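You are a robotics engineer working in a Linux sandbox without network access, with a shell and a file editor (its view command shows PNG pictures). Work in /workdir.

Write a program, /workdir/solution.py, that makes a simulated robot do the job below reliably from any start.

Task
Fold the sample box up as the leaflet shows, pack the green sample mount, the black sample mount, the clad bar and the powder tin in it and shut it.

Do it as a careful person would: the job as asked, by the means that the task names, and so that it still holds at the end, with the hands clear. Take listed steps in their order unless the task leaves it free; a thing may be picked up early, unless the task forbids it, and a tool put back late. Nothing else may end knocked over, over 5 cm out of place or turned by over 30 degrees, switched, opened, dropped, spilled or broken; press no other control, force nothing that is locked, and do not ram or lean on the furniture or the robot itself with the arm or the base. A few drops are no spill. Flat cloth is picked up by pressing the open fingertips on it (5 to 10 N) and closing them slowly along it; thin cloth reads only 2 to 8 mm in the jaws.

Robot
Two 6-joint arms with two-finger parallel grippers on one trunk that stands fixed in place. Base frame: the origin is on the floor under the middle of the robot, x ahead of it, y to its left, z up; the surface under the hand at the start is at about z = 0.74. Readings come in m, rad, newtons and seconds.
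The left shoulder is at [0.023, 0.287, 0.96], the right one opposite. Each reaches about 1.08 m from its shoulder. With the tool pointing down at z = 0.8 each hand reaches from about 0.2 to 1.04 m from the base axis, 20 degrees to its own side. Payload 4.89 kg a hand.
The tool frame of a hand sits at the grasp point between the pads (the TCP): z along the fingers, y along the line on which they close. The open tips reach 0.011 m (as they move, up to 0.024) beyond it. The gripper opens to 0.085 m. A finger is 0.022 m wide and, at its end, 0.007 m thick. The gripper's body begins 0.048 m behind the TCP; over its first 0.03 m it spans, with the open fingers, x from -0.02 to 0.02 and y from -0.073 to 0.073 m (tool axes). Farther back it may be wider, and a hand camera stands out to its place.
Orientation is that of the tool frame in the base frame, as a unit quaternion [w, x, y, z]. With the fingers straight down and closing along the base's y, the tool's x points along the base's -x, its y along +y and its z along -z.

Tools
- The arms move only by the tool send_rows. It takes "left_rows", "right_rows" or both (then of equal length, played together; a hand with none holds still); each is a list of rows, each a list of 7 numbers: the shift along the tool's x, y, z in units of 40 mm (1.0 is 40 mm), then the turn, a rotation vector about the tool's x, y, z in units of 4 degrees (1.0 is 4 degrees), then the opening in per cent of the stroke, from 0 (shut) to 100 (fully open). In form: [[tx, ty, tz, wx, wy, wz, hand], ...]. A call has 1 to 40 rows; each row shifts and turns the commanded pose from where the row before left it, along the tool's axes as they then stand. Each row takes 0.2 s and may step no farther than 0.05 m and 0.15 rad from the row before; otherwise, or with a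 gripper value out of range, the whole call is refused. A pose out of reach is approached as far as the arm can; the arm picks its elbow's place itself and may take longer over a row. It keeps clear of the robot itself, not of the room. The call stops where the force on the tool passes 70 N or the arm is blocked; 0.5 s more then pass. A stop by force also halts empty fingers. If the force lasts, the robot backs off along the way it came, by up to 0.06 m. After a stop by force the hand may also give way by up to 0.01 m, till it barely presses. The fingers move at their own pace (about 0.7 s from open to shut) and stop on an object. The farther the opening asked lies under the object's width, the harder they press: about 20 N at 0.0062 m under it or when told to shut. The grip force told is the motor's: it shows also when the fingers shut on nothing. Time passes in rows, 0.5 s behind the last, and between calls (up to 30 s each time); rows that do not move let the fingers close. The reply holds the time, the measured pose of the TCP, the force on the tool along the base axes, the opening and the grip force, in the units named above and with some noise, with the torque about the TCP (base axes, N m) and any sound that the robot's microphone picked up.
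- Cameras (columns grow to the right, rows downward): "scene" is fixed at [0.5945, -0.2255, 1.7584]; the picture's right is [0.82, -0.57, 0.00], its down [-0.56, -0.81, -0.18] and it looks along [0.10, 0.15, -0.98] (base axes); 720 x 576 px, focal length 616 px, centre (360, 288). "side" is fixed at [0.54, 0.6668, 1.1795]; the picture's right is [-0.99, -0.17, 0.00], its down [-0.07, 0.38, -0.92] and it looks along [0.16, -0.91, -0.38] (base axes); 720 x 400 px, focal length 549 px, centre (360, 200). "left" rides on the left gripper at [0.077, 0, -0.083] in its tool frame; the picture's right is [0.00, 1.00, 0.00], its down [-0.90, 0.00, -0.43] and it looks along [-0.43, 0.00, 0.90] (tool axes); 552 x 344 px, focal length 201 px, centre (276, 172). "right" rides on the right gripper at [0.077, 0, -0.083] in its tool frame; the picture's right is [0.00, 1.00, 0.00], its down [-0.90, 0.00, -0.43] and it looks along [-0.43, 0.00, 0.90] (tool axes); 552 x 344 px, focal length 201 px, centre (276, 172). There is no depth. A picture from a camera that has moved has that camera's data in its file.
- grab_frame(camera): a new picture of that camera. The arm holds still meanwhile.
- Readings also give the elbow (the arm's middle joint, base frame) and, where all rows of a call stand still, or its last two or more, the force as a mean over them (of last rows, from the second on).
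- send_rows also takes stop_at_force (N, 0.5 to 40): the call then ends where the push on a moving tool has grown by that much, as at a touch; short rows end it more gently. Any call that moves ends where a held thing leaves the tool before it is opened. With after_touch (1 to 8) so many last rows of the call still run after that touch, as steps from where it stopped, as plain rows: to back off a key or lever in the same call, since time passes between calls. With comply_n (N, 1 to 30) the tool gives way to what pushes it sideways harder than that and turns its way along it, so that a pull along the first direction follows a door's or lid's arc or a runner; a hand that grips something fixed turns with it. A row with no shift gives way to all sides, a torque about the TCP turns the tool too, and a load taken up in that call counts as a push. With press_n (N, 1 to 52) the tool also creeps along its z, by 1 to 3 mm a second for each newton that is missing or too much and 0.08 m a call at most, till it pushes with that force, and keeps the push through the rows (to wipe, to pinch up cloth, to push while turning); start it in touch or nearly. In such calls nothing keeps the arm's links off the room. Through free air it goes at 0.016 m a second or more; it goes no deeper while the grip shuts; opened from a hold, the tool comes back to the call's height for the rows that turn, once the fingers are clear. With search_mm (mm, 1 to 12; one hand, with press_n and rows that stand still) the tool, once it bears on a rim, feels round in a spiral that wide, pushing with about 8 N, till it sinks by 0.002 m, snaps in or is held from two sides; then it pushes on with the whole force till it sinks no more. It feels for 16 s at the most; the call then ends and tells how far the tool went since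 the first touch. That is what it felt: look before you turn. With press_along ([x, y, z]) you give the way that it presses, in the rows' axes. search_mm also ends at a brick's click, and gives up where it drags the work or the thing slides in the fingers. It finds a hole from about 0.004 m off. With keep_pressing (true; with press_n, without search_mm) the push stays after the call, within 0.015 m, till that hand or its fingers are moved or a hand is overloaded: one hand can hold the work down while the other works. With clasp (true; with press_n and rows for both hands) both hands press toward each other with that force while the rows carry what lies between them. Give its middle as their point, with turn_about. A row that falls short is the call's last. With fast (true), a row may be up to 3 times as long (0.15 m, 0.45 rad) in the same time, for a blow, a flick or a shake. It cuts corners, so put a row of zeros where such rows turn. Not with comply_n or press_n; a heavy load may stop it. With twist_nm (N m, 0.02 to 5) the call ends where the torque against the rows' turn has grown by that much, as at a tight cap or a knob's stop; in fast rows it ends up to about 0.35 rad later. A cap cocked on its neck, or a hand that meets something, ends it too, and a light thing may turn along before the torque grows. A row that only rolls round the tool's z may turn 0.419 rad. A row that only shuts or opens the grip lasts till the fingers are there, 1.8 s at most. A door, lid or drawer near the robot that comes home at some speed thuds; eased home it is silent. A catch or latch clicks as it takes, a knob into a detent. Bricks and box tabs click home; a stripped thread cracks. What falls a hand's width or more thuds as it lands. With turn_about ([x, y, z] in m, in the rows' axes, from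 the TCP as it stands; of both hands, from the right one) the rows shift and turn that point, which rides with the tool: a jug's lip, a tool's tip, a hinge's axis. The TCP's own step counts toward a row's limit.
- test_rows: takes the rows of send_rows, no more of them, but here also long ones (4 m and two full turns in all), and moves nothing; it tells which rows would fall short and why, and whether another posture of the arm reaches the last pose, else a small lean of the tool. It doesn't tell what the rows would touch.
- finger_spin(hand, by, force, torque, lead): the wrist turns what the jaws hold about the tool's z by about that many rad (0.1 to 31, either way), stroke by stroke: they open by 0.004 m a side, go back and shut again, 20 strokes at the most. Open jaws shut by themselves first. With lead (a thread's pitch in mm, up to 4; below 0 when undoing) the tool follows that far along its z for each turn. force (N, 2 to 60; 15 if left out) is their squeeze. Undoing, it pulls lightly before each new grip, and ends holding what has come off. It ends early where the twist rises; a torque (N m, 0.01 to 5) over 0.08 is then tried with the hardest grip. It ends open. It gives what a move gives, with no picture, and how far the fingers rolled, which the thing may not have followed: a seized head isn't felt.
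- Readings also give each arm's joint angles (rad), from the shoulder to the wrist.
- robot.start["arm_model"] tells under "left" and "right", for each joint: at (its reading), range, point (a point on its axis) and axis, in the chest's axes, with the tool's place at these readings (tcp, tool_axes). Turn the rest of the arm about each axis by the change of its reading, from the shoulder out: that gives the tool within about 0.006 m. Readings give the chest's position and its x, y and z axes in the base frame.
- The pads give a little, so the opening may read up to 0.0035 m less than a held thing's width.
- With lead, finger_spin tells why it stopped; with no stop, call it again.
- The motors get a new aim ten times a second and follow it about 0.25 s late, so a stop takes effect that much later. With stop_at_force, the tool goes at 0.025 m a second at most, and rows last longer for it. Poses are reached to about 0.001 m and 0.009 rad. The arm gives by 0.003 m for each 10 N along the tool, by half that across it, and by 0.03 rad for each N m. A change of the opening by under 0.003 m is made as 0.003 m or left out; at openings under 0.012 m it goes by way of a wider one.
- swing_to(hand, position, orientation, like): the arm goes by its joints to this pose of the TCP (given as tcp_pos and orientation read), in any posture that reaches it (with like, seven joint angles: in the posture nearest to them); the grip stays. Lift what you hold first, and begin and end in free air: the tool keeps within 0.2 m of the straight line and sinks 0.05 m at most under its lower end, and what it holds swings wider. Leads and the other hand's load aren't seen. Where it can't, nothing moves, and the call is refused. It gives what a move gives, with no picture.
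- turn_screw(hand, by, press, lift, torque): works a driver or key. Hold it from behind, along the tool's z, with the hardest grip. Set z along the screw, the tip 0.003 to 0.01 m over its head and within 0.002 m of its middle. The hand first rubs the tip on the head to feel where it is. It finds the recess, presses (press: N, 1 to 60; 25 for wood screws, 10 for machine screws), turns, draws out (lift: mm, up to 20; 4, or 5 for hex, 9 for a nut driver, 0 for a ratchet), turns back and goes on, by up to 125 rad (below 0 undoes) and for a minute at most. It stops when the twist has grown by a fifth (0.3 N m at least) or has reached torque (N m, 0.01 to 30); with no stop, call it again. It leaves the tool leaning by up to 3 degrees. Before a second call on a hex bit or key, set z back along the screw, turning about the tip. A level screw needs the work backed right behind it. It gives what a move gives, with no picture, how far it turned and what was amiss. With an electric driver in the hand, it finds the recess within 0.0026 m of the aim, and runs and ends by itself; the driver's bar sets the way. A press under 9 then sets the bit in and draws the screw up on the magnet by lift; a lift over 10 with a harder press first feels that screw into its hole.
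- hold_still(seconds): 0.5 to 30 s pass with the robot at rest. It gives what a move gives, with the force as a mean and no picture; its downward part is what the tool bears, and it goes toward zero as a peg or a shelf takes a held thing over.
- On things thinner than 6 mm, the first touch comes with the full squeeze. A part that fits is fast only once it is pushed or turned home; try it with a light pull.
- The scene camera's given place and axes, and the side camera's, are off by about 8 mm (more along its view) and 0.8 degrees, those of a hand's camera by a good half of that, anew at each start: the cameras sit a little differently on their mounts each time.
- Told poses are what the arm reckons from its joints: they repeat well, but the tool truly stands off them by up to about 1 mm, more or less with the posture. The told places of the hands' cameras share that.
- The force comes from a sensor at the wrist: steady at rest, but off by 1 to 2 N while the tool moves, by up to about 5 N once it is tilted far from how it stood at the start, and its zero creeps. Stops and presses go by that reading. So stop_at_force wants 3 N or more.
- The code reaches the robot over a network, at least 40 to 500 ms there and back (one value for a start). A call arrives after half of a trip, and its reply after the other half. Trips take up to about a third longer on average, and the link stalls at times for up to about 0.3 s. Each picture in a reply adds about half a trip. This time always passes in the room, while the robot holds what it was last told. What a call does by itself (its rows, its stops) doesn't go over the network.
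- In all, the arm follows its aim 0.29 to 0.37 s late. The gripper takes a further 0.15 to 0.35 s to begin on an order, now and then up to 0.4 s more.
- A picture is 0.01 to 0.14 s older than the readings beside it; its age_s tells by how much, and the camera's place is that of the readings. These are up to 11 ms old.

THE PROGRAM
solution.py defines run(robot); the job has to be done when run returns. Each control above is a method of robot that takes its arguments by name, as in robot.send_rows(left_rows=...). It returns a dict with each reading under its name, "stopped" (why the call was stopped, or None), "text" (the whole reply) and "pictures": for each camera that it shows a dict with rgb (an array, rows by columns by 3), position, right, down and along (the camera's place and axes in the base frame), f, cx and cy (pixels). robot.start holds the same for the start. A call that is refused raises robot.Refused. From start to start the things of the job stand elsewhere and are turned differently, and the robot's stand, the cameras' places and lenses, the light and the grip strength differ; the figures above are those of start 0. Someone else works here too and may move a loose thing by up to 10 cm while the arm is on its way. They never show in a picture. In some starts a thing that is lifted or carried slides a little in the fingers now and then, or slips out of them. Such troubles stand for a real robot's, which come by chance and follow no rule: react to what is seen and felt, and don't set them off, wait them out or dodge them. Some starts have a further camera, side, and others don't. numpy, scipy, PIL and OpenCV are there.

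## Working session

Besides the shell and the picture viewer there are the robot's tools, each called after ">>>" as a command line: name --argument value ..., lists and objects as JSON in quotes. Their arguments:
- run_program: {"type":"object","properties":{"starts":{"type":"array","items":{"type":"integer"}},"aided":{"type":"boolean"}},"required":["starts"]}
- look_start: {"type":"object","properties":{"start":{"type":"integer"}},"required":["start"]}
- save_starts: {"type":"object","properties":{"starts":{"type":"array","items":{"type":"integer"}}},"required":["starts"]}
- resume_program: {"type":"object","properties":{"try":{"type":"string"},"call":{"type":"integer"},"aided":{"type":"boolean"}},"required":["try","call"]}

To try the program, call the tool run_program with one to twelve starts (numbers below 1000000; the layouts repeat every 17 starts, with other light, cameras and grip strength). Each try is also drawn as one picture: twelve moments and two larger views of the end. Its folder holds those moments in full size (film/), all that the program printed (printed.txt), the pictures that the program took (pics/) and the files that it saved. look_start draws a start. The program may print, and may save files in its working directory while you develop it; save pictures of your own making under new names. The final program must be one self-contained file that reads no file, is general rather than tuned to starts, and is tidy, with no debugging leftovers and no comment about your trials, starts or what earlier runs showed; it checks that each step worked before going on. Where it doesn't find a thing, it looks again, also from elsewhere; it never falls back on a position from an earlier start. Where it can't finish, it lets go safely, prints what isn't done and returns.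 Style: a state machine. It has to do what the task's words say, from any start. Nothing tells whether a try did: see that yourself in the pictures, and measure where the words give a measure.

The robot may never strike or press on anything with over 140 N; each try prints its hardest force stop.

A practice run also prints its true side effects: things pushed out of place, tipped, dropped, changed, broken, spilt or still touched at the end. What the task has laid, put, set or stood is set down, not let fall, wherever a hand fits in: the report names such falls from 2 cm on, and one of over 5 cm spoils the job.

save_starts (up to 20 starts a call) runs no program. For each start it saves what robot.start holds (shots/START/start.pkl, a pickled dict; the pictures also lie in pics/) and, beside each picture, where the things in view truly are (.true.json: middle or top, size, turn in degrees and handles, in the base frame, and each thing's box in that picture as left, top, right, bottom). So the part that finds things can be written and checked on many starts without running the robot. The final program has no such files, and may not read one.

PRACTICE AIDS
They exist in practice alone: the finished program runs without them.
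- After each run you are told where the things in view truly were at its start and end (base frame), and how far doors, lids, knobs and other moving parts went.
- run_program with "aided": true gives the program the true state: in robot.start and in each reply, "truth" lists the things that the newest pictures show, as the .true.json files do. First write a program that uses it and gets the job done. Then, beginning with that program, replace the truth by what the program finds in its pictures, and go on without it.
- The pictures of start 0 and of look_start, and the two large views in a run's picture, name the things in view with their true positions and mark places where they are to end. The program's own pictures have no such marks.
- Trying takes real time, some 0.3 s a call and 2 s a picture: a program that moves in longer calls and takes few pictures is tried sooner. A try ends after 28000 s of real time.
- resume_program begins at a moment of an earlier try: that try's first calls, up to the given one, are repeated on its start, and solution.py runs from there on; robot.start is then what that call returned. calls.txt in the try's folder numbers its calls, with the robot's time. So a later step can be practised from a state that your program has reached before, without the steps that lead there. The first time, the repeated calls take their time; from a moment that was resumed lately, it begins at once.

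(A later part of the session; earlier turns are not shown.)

```bash
cd /workdir && md5sum solution.py dev/final_v10.py && python3 dev/montage66.py 085 && ls runs/085_start252 && cat runs/085_start252/printed.txt && tail -60 runs/085_start252/calls.txt
```

```text
d6b943921786a007eaa34cbfa23e5b59  solution.py
d6b943921786a007eaa34cbfa23e5b59  dev/final_v10.py
calls.txt
film
film.png
pics
printed.txt
solution.py
Gave up at 'bend back wall'. Not done: folding the box, packing the green sample mount, packing the black sample mount, packing the clad bar, packing the powder tin, shutting the box.
457 984.5 s send_rows
458 984.7 s grab_frame
459 985.0 s grab_frame
460 985.3 s grab_frame
461 990.9 s send_rows
462 994.3 s send_rows
463 994.5 s grab_frame
464 994.7 s grab_frame
465 995.0 s grab_frame
466 997.9 s send_rows
467 1000.8 s send_rows
468 1002.8 s send_rows
469 1004.9 s send_rows
470 1007.8 s send_rows
471 1008.0 s grab_frame
472 1008.2 s grab_frame
473 1008.5 s grab_frame
474 1012.7 s send_rows
475 1014.2 s send_rows
476 1018.2 s send_rows
477 1025.9 s hold_still
478 1029.9 s send_rows
479 1032.2 s send_rows
480 1037.9 s hold_still
481 1040.3 s send_rows
482 1041.8 s send_rows
483 1043.4 s send_rows
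484 1047.4 s send_rows
485 1047.6 s grab_frame
486 1047.9 s grab_frame
487 1048.2 s grab_frame
488 1054.0 s send_rows
489 1057.4 s send_rows
490 1058.3 s send_rows
491 1058.5 s grab_frame
492 1058.8 s grab_frame
493 1059.1 s grab_frame
494 1063.5 s send_rows
495 1066.5 s send_rows
496 1068.5 s send_rows
497 1070.5 s send_rows
498 1074.8 s send_rows
499 1075.0 s grab_frame
500 1075.3 s grab_frame
501 1075.6 s grab_frame
502 1081.3 s send_rows
503 1082.9 s send_rows
504 1086.8 s send_rows
505 1094.5 s hold_still
506 1096.9 s send_rows
507 1098.4 s send_rows
508 1100.0 s send_rows
509 1105.2 s send_rows
510 1105.3 s grab_frame
511 1105.6 s grab_frame
512 1105.9 s grab_frame
513 1110.6 s send_rows
514 1111.6 s send_rows
515 1115.2 s send_rows
516 1116.1 s send_rows
```

```bash
cd /workdir && wc -l src/* && cat src/50_job*
```

```text
   88 src/10_head.py
  105 src/20_box.py
  509 src/30_vision.py
  250 src/40_robot.py
  147 src/45_plans.py
  930 src/50_job.py
 2029 total

# ---------------------------------------------------------------- the job

Hold = namedtuple("Hold", "hand x y camera lean toward force")
HOLD_FLOOR = {hand: Hold(hand, 35, 45 * s, 90 * s, 12, 90 * s, 48) for hand, s in SIDE.items()}
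HOLD_FRONT = {hand: Hold(hand, -32, 40 * s, 135 * s, 22, 140 * s, 30) for hand, s in SIDE.items()}
HOLD_LID = Hold("left", 150, 40, 90, 15, 135, 48)

# A crease is made by bending a panel as far as `bend`; it then springs back to about `rest`.
Crease = namedtuple("Crease", "hand hold length bend rest least")
CREASES = {
    "right side": Crease("right", HOLD_FLOOR["left"], 39.5, 152, 90, 72),
    "left side": Crease("left", HOLD_FLOOR["right"], 39.5, 152, 90, 72),
    "right wing": Crease("right", HOLD_LID, 31.3, 70, 39, 27),
}

# A panel of the lid is pinched at a point, by fingers that come from a heading on the flat blank.
# It is then led through stages: the angles of the back wall, the lid and the panel, and a wait.
Bend = namedtuple("Bend", "hand panel point come stages")
BENDS = {
    "back wall": Bend("right", "right wing", (160, -102), -60, [
        (93, 0, 68, 7), (52, 0, 68, 0), (45, 50, 68, 5), (48, 27, 64, 0)]),
    "right wing": Bend("right", "right wing", (221, -105), -30, [(49, 27, 124, 7), (49, 27, 66, 0)]),
    "left wing": Bend("left", "left wing", (221, 105), 30, [(49, 27, 124, 7), (49, 27, 66, 0)]),
    "flap": Bend("right", "flap", (274, -28), -26, [(42, -6, 124, 7), (42, 12, 68, 0)]),
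}
ROLLED = {"front wall": 53.0, "wall top": 58.0, "inner wall": 28.0}
LOCKED = {"front wall": 89.0, "wall top": 88.0, "inner wall": 93.0}
SHUT = {"back wall": 90.0, "lid": 92.0, "flap": 90.0, "left wing": 88.0, "right wing": 88.0}
AJAR = {"back wall": 87.0, "lid": 80.0, "flap": 80.0, "left wing": 88.0, "right wing": 88.0}
SPRUNG = {"back wall": 52.0, "lid": 45.0, "flap": 98.0, "left wing": 66.0, "right wing": 66.0}
RECOVER = ("recover",)


def ears(side):
    return [side + " back ear", side + " front ear"]


def on_lid(back, lid, along, inward):
    """The x and z of a point that lies along the lid and inward of it, in box coordinates."""
    return (76.5 + 39 * cos(back) + along * cos(back + lid) - inward * sin(back + lid),
            1.5 + 39 * sin(back) + along * sin(back + lid) + inward * cos(back + lid))


class Job:
    """The state machine. Each state acts and looks; what is then known decides on the next state."""

    TRIES = {"place": 14, "pack": 12, "find_items": 20, "lock_front": 5}

    def __init__(self, robot):
        self.hands = Hands(robot)
        self.errors = {camera: np.zeros(6) for camera in (*HANDS, "scene")}
        self.box = self.table = self.clutter = self.fixtures = None
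        self.holding = self.carrying = self.unconfirmed = None
        self.folds = dict(FLAT)
        self.guesses = [{}]
        self.items, self.doubted = {}, []
        self.faint, self.fallen, self.sought, self.done = set(), set(), set(), set()
        self.visits = Counter()

    def run(self):
        state = self.next_state()
        while state and self.visits[state] < self.TRIES.get(state[0], 4):
            self.visits[state] += 1
            try:
                getattr(self, state[0])(*state[1:])
                state = self.next_state()
            except (Trouble, self.hands.robot.Refused) as trouble:
                print(f"{' '.join(state)}: {trouble}")
                if state != RECOVER:
                    state, self.visits[RECOVER] = RECOVER, 0
        self.withdraw()
        if state:
            print(f"Gave up at '{' '.join(state)}'. Not done: {', '.join(self.left_to_do())}.")
        else:
            print("The box is folded, packed and shut.")

    def next_state(self):
        if self.table is None:
            return ("survey",)
        if "shut" in self.done:
            return None
        if self.missing():
            return ("find_items",)
        state = self.next_fold() or next((("pack", name) for name in ITEMS if not self.packed(name)), ("shut",))
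        if state == ("shut",) and self.folds["flap"] < 80 and self.slope() < 110 and self.visits["squeeze_flap",] < 3:
            state = ("squeeze_flap",)
        if any(map(self.in_box, ITEMS)):
            return state
        if state[0] != "pack":
            room = self.room_needed()
            for name, item in self.items.items():
                if room.distance(item.points()).min() < 4 and self.visits["park", name] < 4:
                    return ("park", name)
        return state if self.well_placed(state) else ("place", *state)

    def next_fold(self):
        def creased(name):
            return self.folds[name] >= CREASES[name].least

        if "lock" not in self.done:
            for side in ("right", "left"):
                if not creased(side + " side") and max(self.folds[ear] for ear in ears(side)) < 45:
                    return ("crease", side + " side")
            for side in ("left", "right"):
                if side not in self.done:
                    return ("turn_ears", side)
            return ("lock_front",) if self.folds["wall top"] > 35 else ("roll_front",)
        if any(map(self.in_box, ITEMS)):
            return None
        if self.slope() < 25:
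            return ("bend", "back wall") if creased("right wing") else ("crease", "right wing")
        for name in ("right wing", "left wing", "flap"):
            if name not in self.done or self.folds[name] < 50:
                return ("bend", name if self.slope() > 60 else "back wall")
        return ("bend", "flap") if self.slope() > 66 and self.visits["bend", "flap"] < 3 else None

    def slope(self):
        """The lid's angle to the table: 0 when it lies flat, 180 when it is shut."""
        return self.folds["back wall"] + self.folds["lid"]

    def station(self, state):
        at_edge, near = stations(self.table)
        return near if "lock" in self.done and state[0] not in ("pack", "shut") else at_edge

    def is_flat(self):
        return max(self.folds.values()) < 30

    def well_placed(self, state):
        """Whether the box is near enough its station. Only the flat blank can be turned."""
        goal = self.station(state)
        off = vec(self.box.x - goal.x, self.box.y - goal.y, wrap(self.box.yaw - goal.yaw) * self.is_flat())
        strict = self.is_flat() and self.visits[("place", *state)] < 10
        return (np.abs(off) < ((10, 20, 6) if strict else (15, 32, 10))).all()

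    def room_needed(self):
        works = stations(self.table)
        return room_needed(self.box, self.folds, strokes(self.box, works[0]), works)

    def missing(self):
        return [name for name in ITEMS if name not in self.items]

    def others(self, *names):
        return [item for name, item in self.items.items() if name not in names]

    def in_box(self, name):
        return "lock" in self.done and name in self.items \
            and (np.abs(self.box.from_table(self.items[name].origin)[:2]) < (74, 90)).all()

    def packed(self, name):
        return name in self.done and self.in_box(name)

    def shapes(self, name):
        """The ways in which an item may lie."""
        if self.packed(name):
            return [self.items[name].shape]
        return [ITEMS[name]] + ITEMS[name].tumbled() * (name in self.fallen)

    def doubt(self, name):
        """Has the item looked for elsewhere next time, unless all the table has been searched for it in vain."""
        if name not in self.sought:
            self.doubted.append(self.items[name])

    def left_to_do(self):
        folding = ["folding the box"] if self.table is None or self.next_fold() else []
        return folding + [f"packing the {name}" for name in ITEMS if not self.packed(name)] + ["shutting the box"]

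    # ------------------------------------------------------------ looking

    def view(self, camera):
        picture = self.hands.picture(camera)
        return View(camera, picture, self.errors[camera], np.vstack([self.hands.balls(hand) for hand in HANDS]))

    def expect(self, folds, *mishaps):
        """Notes what the next moves should make of these folds, and what else they might."""
        self.guesses = [folds, *mishaps, {name: self.folds[name] for name in folds}]
        self.folds.update(folds)

    def look(self, *hands):
        """Finds the box near its last place, and measures the folds that may have changed."""
        views = [self.view(camera) for camera in (*hands, "scene")]
        fit = self.measure(views, self.box)
        if fit.match < 0.6:
            fit = best([fit, self.measure(views, self.box_in(views[-1]).place)])
        if fit.match < 0.5 or fit.doubt > 1.0:
            raise Trouble("the box is not as expected")
        self.box_moved(fit.place)
        self.folds = fit.folds
        self.guesses = [{name: fit.folds[name] for name in ("back wall", "lid") if fit.folds[name] > 25}]
        return views[-1]

    def box_in(self, scene):
        """How the scene shows the box, which may have been pushed or moved."""
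        fits = []
        for guess in self.guesses:
            folds = {**self.folds, **guess}
            found = search_box(scene, folds, self.box, 150, self.box.yaw + np.arange(-60, 61, 3))
            places = [Place(x, y, found.yaw) for x, y, _ in spots_round(found, 12, 12)] if found else []
            fits += [fit_box([scene], place, folds, list(guess)) for place in [self.box] + places]
        return best(fits)

    def measure(self, views, place):
        """The best fit that comes of the guesses; a good one ends the search."""
        fits = []
        for guess in self.guesses:
            fits.append(fit_folds(views, place, {**self.folds, **guess}, list(guess)))
            if fits[-1].match > 0.68:
                break
        return best(fits)

    def box_moved(self, place):
        for name in list(filter(self.in_box, ITEMS)):
            shape, was = self.items[name]
            x, y, _ = place.to_table(self.box.from_table(was.origin))
            self.items[name] = Item(shape, Place(x, y, was.yaw + place.yaw - self.box.yaw))
        self.box = place

    def look_for_items(self, view, names, spots=None):
        """Searches the view for these items, wherever it looks down steeply and at nothing that is known."""
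        front, wall, line = self.table
        if spots is None:
            spots = table_spots(4, (front, front + 500), (wall, min(line + 250, 450)))
        spots = spots[unit(view.eye - spots - 10 * Z)[:, 2] > cos(50)]
        finder = ItemFinder(view, self.box, self.folds)
        finder.rule_out(self.others(*names) + self.doubted)
        if self.fixtures:
            spots = spots[self.fixtures.distance(spots) > 8]
            finder.rule_out_area(self.fixtures)
        found = finder.search({name: self.shapes(name) for name in names}, spots)
        for name, item in found.items():
            if name not in self.items or np.linalg.norm(item.origin - self.items[name].origin) > 10:
                self.done.discard(name)
        self.items.update(found)
        return len(found) == len(names)

    def map_table(self, scene):
        """Checks where the items are, looks for those that have gone, and maps what else stands about.

        A faint item, which it took a hand's camera to find, is not given up because the scene fails to show it.
        """
        finder, lost = ItemFinder(scene, self.box, self.folds), self.missing()
        for name, item in list(self.items.items()):
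            found = finder.near(item)
            if found and not self.packed(name):
                self.items[name] = found
            elif not found and finder.shows(item):
                lost.append(name)
                if not self.packed(name) and name not in self.faint:
                    del self.items[name]
        if lost:
            self.look_for_items(scene, lost)
        self.clutter = find_clutter(scene, self.table, self.box, self.folds, self.items.values())
        if self.fixtures is None and not self.missing():
            self.fixtures = self.clutter

    def survey(self):
        """Finds the flat blank, learns from it how the cameras sit, and maps the table."""
        self.hands.travel(240, **REST)
        scene = self.view("scene")
        place = search_box(scene, FLAT) or self.search_with_hands(lambda view: search_box(view, FLAT))
        if place is None:
            raise Trouble("the blank is not in sight")
        self.box = fit_box([scene], place, FLAT).place
        yaw = (self.box.yaw + 90) % 180 - 90 + 10 * (self.visits["survey",] - 1)
        middle = Place(*self.box.to_table((60, 0, 0))[:2], yaw)
        spots = {"right": [((-40, -40, 130), down(-90, 8, 180)), ((-110, 0, 140), down(180, 5))],
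                 "left": [((-70, 60, 140), down(90, 15, 135)), ((-130, 10, 140), down(180, 15, 135))]}
        views = [scene]
        for hand in spots:
            for point, axes in spots[hand]:
                self.hands.travel(130, **{hand: tip_pose(middle, point, axes)})
                views.append(self.view(hand))
            self.hands.travel(180, **{hand: REST[hand]})
        places = [search_box(view, FLAT, self.box, 80, self.box.yaw + np.arange(-4, 5, 2)) for view in views]
        if None in places:
            raise Trouble("a camera does not show the blank")
        box, errors, sound = calibrate(views, places)
        if not sound:
            raise Trouble("the cameras do not agree on the blank")
        self.box, self.errors = box, errors
        scene = self.view("scene")
        self.table = find_table(scene, box)
        if self.table is None:
            raise Trouble("the table's edges are not in sight")
        self.map_table(scene)

    def search_with_hands(self, find):
        """Looks over the table with the hands' cameras until `find` finds something."""
        front = self.table.front if self.table else 480
        for hand, spots in (("left", [(60, 60), (60, -120)]), ("right", [(60, -380), (220, -380), (60, -220)])):
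            for x, y in spots:
                self.hands.travel(200, **{hand: tip_pose(TABLE, (front + x, y, 200), down(180, 10))})
                found = find(self.view(hand))
                if found:
                    break
            self.hands.travel(200, **{hand: REST[hand]})
            if found:
                return found
        return None

    def overview(self):
        self.let_go(to_rest=True)
        self.map_table(self.look())

    def find_items(self):
        self.overview()
        if self.missing():
            self.faint.update(self.missing())
            if not self.search_with_hands(lambda view: self.look_for_items(view, self.missing())):
                self.sought.update(self.missing())
                self.doubted.clear()
                raise Trouble("not in sight: " + ", ".join(self.missing()))
            self.clutter = find_clutter(self.view("scene"), self.table, self.box, self.folds, self.items.values())
< truncated lines 321-644 >
...)])
        if grasp:
            self.carry(name, grasp, [goal])
        return grasp is not None

    def draw_out(self, name):
        """Draws an item into the open with shut fingertips pressed on its top. One that stands high tips over.

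        Each new try presses harder and farther back, which brings down an item that leans on a wall.
        """
        hands, (shape, place), around = self.hands, self.items[name], self.surroundings(name)
        top, options = place.origin + Z * (self.ground(place) + shape.height), []
        is_high, tries = shape.height > UNDER_LID, np.clip(self.visits["pack", name] - 2, 0, 2)
        headings = (place.yaw + 90, place.yaw - 90) if is_high else range(0, 360, 30)
        for toward, hand, side, lean in product(headings, HANDS, (1, -1), (45, 20)):
            pull = (32 if self.in_box(name) else 70) * heading(toward)
            point = top + (3 if is_high else -6 * tries) * heading(toward)
            pose = tip_pose(TABLE, point, down(toward + 90 * side, lean, toward), 0, (0, 7 * side, 0))
            room = around.table_room(place.origin + np.outer(np.linspace(0, 1, 11), pull))
            if room.min() > min(room[0], 18) - 3 and room[-1] > min(room[0], shape.width / 2) + 3:
                poses = [raised(pose, 60), pose, pose._replace(point=pose.point + pull)]
                cost = reach_cost(hand, place, self.box) - room[-1] / 2 - lean / 5
                options.append(((hand, pose, pull), hand, poses, cost))
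        choice = around.choose(options)
        if choice is None:
            return False
        hand, pose, pull = choice
        found = self.approach(name, hand, raised(pose, 60))
        if found:
            del self.items[name]
            height = max(60, top[2] + 14)
            hands.lower(**{hand: pose._replace(point=pose.point + found.origin - top + height * Z)})
            if not hands.feel(hand, (12 - height) * Z):
                raise Trouble(f"the {name} is not under the fingers")
            hands.shift(hand, -(2 + 3 * tries) * Z)
            hands.shift(hand, pull, 6)
            hands.shift(hand, 50 * Z, 10)
        return True

    def slot(self, name):
        """The item's own place in the box or, if that is taken, the nearest free one."""
        shape = self.items[name].shape
        spots = table_spots(2, (-64 + shape.width / 2, 69 - shape.width / 2),
                            (-76 + shape.length / 2, 77 - shape.length / 2))
        cost = np.linalg.norm(spots[:, :2] - PACKING[name], axis=1)
        rim = spots[:, None] + shape.rim(90)[0]
        for other in self.others(name):
            gap = np.linalg.norm(rim[:, :, None] - self.box.from_table(other.points(0, [0])), axis=3).min((1, 2))
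            cost += 100 * np.maximum(6 - gap, 0)
        return self.box.to_table(spots[np.argmin(cost)])

    def packing_moves(self, name):
        """The ways of taking an item to its slot, as options to choose from. It comes in over a side."""
        (shape, place), (x, y, _) = self.items[name], self.slot(name)
        gate = self.box.to_table((-10, np.copysign(205, self.box.from_table(place.origin)[1]), 0))
        gate, foot = (place.origin, CARD) if self.in_box(name) else (gate, 0.0)
        for grasp in grasps(shape, [0]):
            for yaw in np.array((180, 90, 270)) - grasp.camera if shape.is_round else (90, 270):
                way = [Place(gate[0], gate[1], place.yaw), Place(gate[0], gate[1], self.box.yaw + yaw),
                       Place(x, y, self.box.yaw + yaw)]
                poses = grasp_poses(grasp, place, foot) + [grasp_pose(grasp, way[-1], CARD, 9)]
                poses += [grasp_pose(grasp, spot, CARRY_HEIGHT) for spot in between(place, way[0], 2)]
                twist = abs(wrap(way[-1].yaw - place.yaw))
                yield (grasp, way), grasp.hand, poses, grasp_cost(grasp, place, self.box) + twist / 40

    def pack(self, name):
        """Sets an item down on the box's floor. One that has fallen in is taken up and set down anew."""
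        if not self.pick_out(name) or self.packed(name):
            return
        too_high = self.items[name].shape.height > UNDER_LID
        choice = None if too_high else self.surroundings(name).choose(list(self.packing_moves(name)))
        if self.in_box(name) and self.visits["pack", name] > 9:
            self.done.add(name)
        elif choice:
            self.carry(name, *choice)
        elif too_high or self.in_box(name):
            self.dislodge(name, self.draw_out, self.set_aside)
        else:
            self.dislodge(name, self.set_aside, self.draw_out)

    def approach(self, name, hand, pose):
        """Brings the hand over an item and tells where that is, or None if it has to be looked for again.

        An item that only the scene's camera finds, but twice in the same place, counts as being there.
        """
        shape, planned = self.items[name]
        self.hands.travel(175, **{hand: pose})
        self.hands.take_aim(hand, loaded=False)
        found = ItemFinder(self.view(hand), self.box, self.folds).near(self.items[name])
        if found:
            turned = (not shape.is_round) * ((found.place.yaw - planned.yaw + 90) % 180 - 90)
            return found.place._replace(yaw=planned.yaw + turned)
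        if self.unconfirmed and np.linalg.norm(self.unconfirmed.origin - planned.origin) < 5:
            self.doubt(name)
            return planned
        self.unconfirmed = planned
        self.faint.discard(name)
        return None

    def carry(self, name, grasp, way):
        """Takes the item, carries it low by way of these places, and sets it down by touch."""
        hands, hand = self.hands, grasp.hand
        place = self.approach(name, hand, grasp_pose(grasp, self.items[name].place, 75, 18))
        if place is None:
            return
        shape, _ = self.items.pop(name)
        hands.move(hand, grasp_pose(grasp, place, 35, 18)._replace(step=20))
        hands.lower(**{hand: grasp_pose(grasp, place, self.ground(place), 18)})
        hands.grip(hand, grasp.width - 10, 5)
        if not -5 < hands.opening(hand) - grasp.width < 3:
            raise Trouble(f"the {name} is not between the fingers")
        self.carrying = (hand, grasp_pose(grasp, place, self.ground(place), -10), grasp.width)
        poses = [grasp_pose(grasp, spot, CARRY_HEIGHT, -10)._replace(step=20) for spot in [place] + way]
        if hands.move(hand, *poses, holding=True) or hands.opening(hand) < grasp.width - 6:
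            self.carrying = None
            self.fallen.add(name)
            raise Trouble(f"the {name} slipped out of the fingers")
        self.set_down(grasp_pose(grasp, way[-1], self.ground(way[-1]), -10))
        self.items[name] = Item(shape, way[-1])
        if self.in_box(name):
            self.done.add(name)
        hands.shift(hand, 60 * Z, 20)

    def set_down(self, pose):
        """Lowers the held item until it stands, and opens the fingers."""
        hand, _, width = self.carrying
        if self.hands.move(hand, raised(pose, 14)._replace(step=5), stop_at_force=5):
            raise Trouble("the item came down on something")
        self.hands.feel(hand, -18 * Z, 3.5)
        self.hands.grip(hand, width + 9)
        self.carrying = None

    # ------------------------------------------------------------ shutting

    def on_lid_corner(self, back, lid, along, tilt, y, over=0.0, lean=30.0, opening=44.0, step=8.0):
        """The right hand with one finger on the lid and the other, if open, beside the right wing."""
        axes = turn(Y, tilt) @ down(180, lean, -90)
        edge = (11 * np.clip((180 - back - lid - tilt) / 5, -1, 1), opening / 2, 0)
        x, z = on_lid(back, lid, along + edge[0], -CARD / 2)
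        return self.at(vec(x, y, z) + over * axes[:, 2], axes, opening, edge, step)

    def at_left_wing(self, lid, y, step):
        x, z = on_lid(90, lid, 112, 22)
        return self.at((x, y, z), turn(Y, 0.7 * (90 - lid)) @ down(90, 25), 0, BACK_EDGE, step)

    def at_front_wall(self, x, z, step=40.0, y=45.0):
        return self.at((x, y, z), down(180, 20), 0, BACK_EDGE, step)

    def hold_front_wall(self, right):
        """Pins the box by its front wall with the left hand, and brings the right to this pose."""
        self.hands.travel(self.headroom(), left=self.at_front_wall(-71, 52, y=58), right=right)
        self.hands.press("left", 14)
        if not 34 < self.hands.tip("left")[2] < 45:
            raise Trouble("the front wall is not under the finger")

    def squeeze_flap(self):
        """Tips the lid forward and squeezes the flap against it, so that the flap stays square."""
        hands = self.hands

        def over(back, lid, behind, above, step):
            x, z = vec(*on_lid(back, lid, 143, 0)) + (behind, above)
            return self.straddle((x - 84, z), (x, z), step, -40)

        def at(flap, slack=0.0, back=90.0, roll=0.0):
            """The fingers roll on the lid and on the flap's edge; sliding, they would buckle the lid."""
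            behind, across = vec(-50, -CARD / 2, 0), heading(12 + 0.43 * flap + roll)
            span = min((32 * heading(flap) - behind) @ across + slack, 84)
            tips = behind + span * across, behind
            return self.straddle(*(on_lid(back, 25, 143 + u, w) for u, w, _ in tips), 4, -40)

        self.let_go()
        self.look(*HANDS)
        back, lid = self.folds["back wall"], self.folds["lid"]
        self.hold_front_wall(over(back, lid, 16, 55, 40))
        self.expect({"back wall": 48.0, "lid": 23.0, "flap": 98.0})
        forward = [over(angle, lid, 2, -18, 8) for angle in np.linspace(back, 85 - lid, 4)]
        hands.move("right", over(back, lid, 16, -18, 15), *forward, at(65, 40, 68, 15), at(65, 20))
        for flap in range(65, 170, 20):
            hands.move("right", at(flap), at(flap))
        hands.wait(7)
        hands.move("right", *[at(flap, 10) for flap in (165, 145, 125, 105, 85)])
        hands.move("right", over(70, 20, 2, -18, 8), over(45, 18, 10, -18, 8), over(45, 18, 10, 60, 15))
        self.let_go()
        self.look(*HANDS)

    def lower_lid(self):
        """Brings the lid over and steers its wings inside the sides."""
        hands, corner, wing = self.hands, self.on_lid_corner, self.at_left_wing
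        behind, aside = down(180, 30, -90), self.at((-80, 135, 110), down(120, 20))
        way = [self.at((250, -80, 130), behind, 44), corner(38, 0, 130, 10, -65, 22, step=20)]
        way += [corner(*angles, -65, over) for *angles, over in (
            (50, 0, 130, 12, 22), (65, 0, 130, 15, 22), (80, 0, 112, 25, 0), (90, 5, 96, 35, 0),
            (90, 20, 96, 45, 0), (90, 34, 102, 45, 0))]

        def steer(lid, slack=0.0):
            hands.move_both({"left": [wing(lid - 2, 83 + slack, 5)],
                             "right": [corner(90, lid, 110, min(45, 90 - lid), -45 - slack, step=5)]})

        self.hold_front_wall(self.at((250, -90, 160), behind, 44))
        self.expect(AJAR, SHUT, SPRUNG)
        hands.move("right", *way[:2])
        hands.move("right", *way[2:], corner(90, 44, 110, 45, -65))
        hands.wait(5)
        hands.move("right", corner(90, 34, 110, 45, -65))
        hands.shift("left", self.box.axes @ (-10, 10, 25))
        hands.take_aim("left", loaded=False)
        hands.move("left", aside, wing(32, 115, 40), wing(32, 103, 4))
        for lid in (34, 44, 51, 58, 65, 72):
            steer(lid)
            if np.linalg.norm(hands.force("right")) > 13:
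                steer(34)
                steer(34, 25)
                hands.move("left", aside)
                hands.move("right", *way[::-1])
                raise Trouble("a wing of the lid is caught")
        hands.move_both({"left": [wing(70, 110, 5)], "right": [corner(90, 72, 110, 18, -45, lean=0, step=5)]})
        hands.move("left", self.at((-60, 125, 90), down(130, 20)))

    def shut(self):
        """Lowers the lid, steers the flap inside the front wall, and presses the lid home."""
        hands, front = self.hands, self.at_front_wall

        def on_top(lid, step):
            return self.on_lid_corner(90, lid, 110, max(0, 90 - lid), -45, lean=0, opening=0, step=step)

        self.overview()
        if not all(map(self.packed, ITEMS)):
            return
        self.let_go()
        self.look(*HANDS)
        if self.slope() < 140:
            self.lower_lid()
        else:
            self.expect(AJAR, SHUT, SPRUNG)
            hands.travel(self.headroom(), left=front(-110, 90), right=on_top(55, 40))
        hands.move_both({"left": [front(-110, 75), front(-95, 51)], "right": [on_top(72, 8)]})
        hands.move("left", front(-64, 51, 3))
        hands.move("right", on_top(80, 3))
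        hands.move("left", front(-90, 56, 8))
        hands.move("right", on_top(85, 4), on_top(90, 4), on_top(93, 4), stop_at_force=15)
        is_home = hands.tip("right")[2] < 41
        if is_home:
            self.expect(SHUT, AJAR, SPRUNG)
            hands.wait(7)
        hands.shift("right", 12 * Z, 4)
        self.let_go()
        self.look(*HANDS)
        if is_home and 176 < self.slope() < 188 and min(self.folds[name] for name in AJAR) > 45:
            self.done.add("shut")

    # ------------------------------------------------------------ when something goes wrong

    def free_hands(self):
        """Puts back what a hand carries, and lifts both hands off whatever they touch."""
        hands = self.hands
        if self.carrying:
            hand, origin, _ = self.carrying
            hands.take_aim(hand)
            now, over = hands.aim[hand], raised(origin, CARRY_HEIGHT)._replace(step=20)
            hands.move(hand, raised(now, over.point[2] - now.point[2]), over)
            self.set_down(origin)
        for hand in HANDS:
            hands.take_aim(hand)
            if hands.opening(hand) > 1.2:
                hands.grip(hand, min(hands.opening(hand) + 14, STROKE))
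            hands.shift(hand, Z * max(0, 60 - hands.tip(hand)[2]), 6)
        self.holding = None

    def recover(self):
        """Takes the hands away and finds out afresh how the box and the items lie."""
        self.free_hands()
        self.hands.travel(200, **REST)
        if self.table is None:
            return
        scene = self.view("scene")
        place, self.folds, *_ = self.box_in(scene)
        self.box_moved(place)
        self.let_go()
        if self.visits[RECOVER] > 1:
            free = AJAR if "lock" in self.done else ["left side", "right side", *ears("left"), *ears("right"), *ROLLED]
            self.guesses.append({name: self.folds[name] for name in free})
        self.look(*HANDS)
        self.map_table(scene)

    def withdraw(self):
        try:
            self.free_hands()
            self.hands.travel(200, **REST)
        except (Trouble, self.hands.robot.Refused) as trouble:
            print(f"The hands could not be taken all the way back: {trouble}")


def run(robot):
    Job(robot).run()
```

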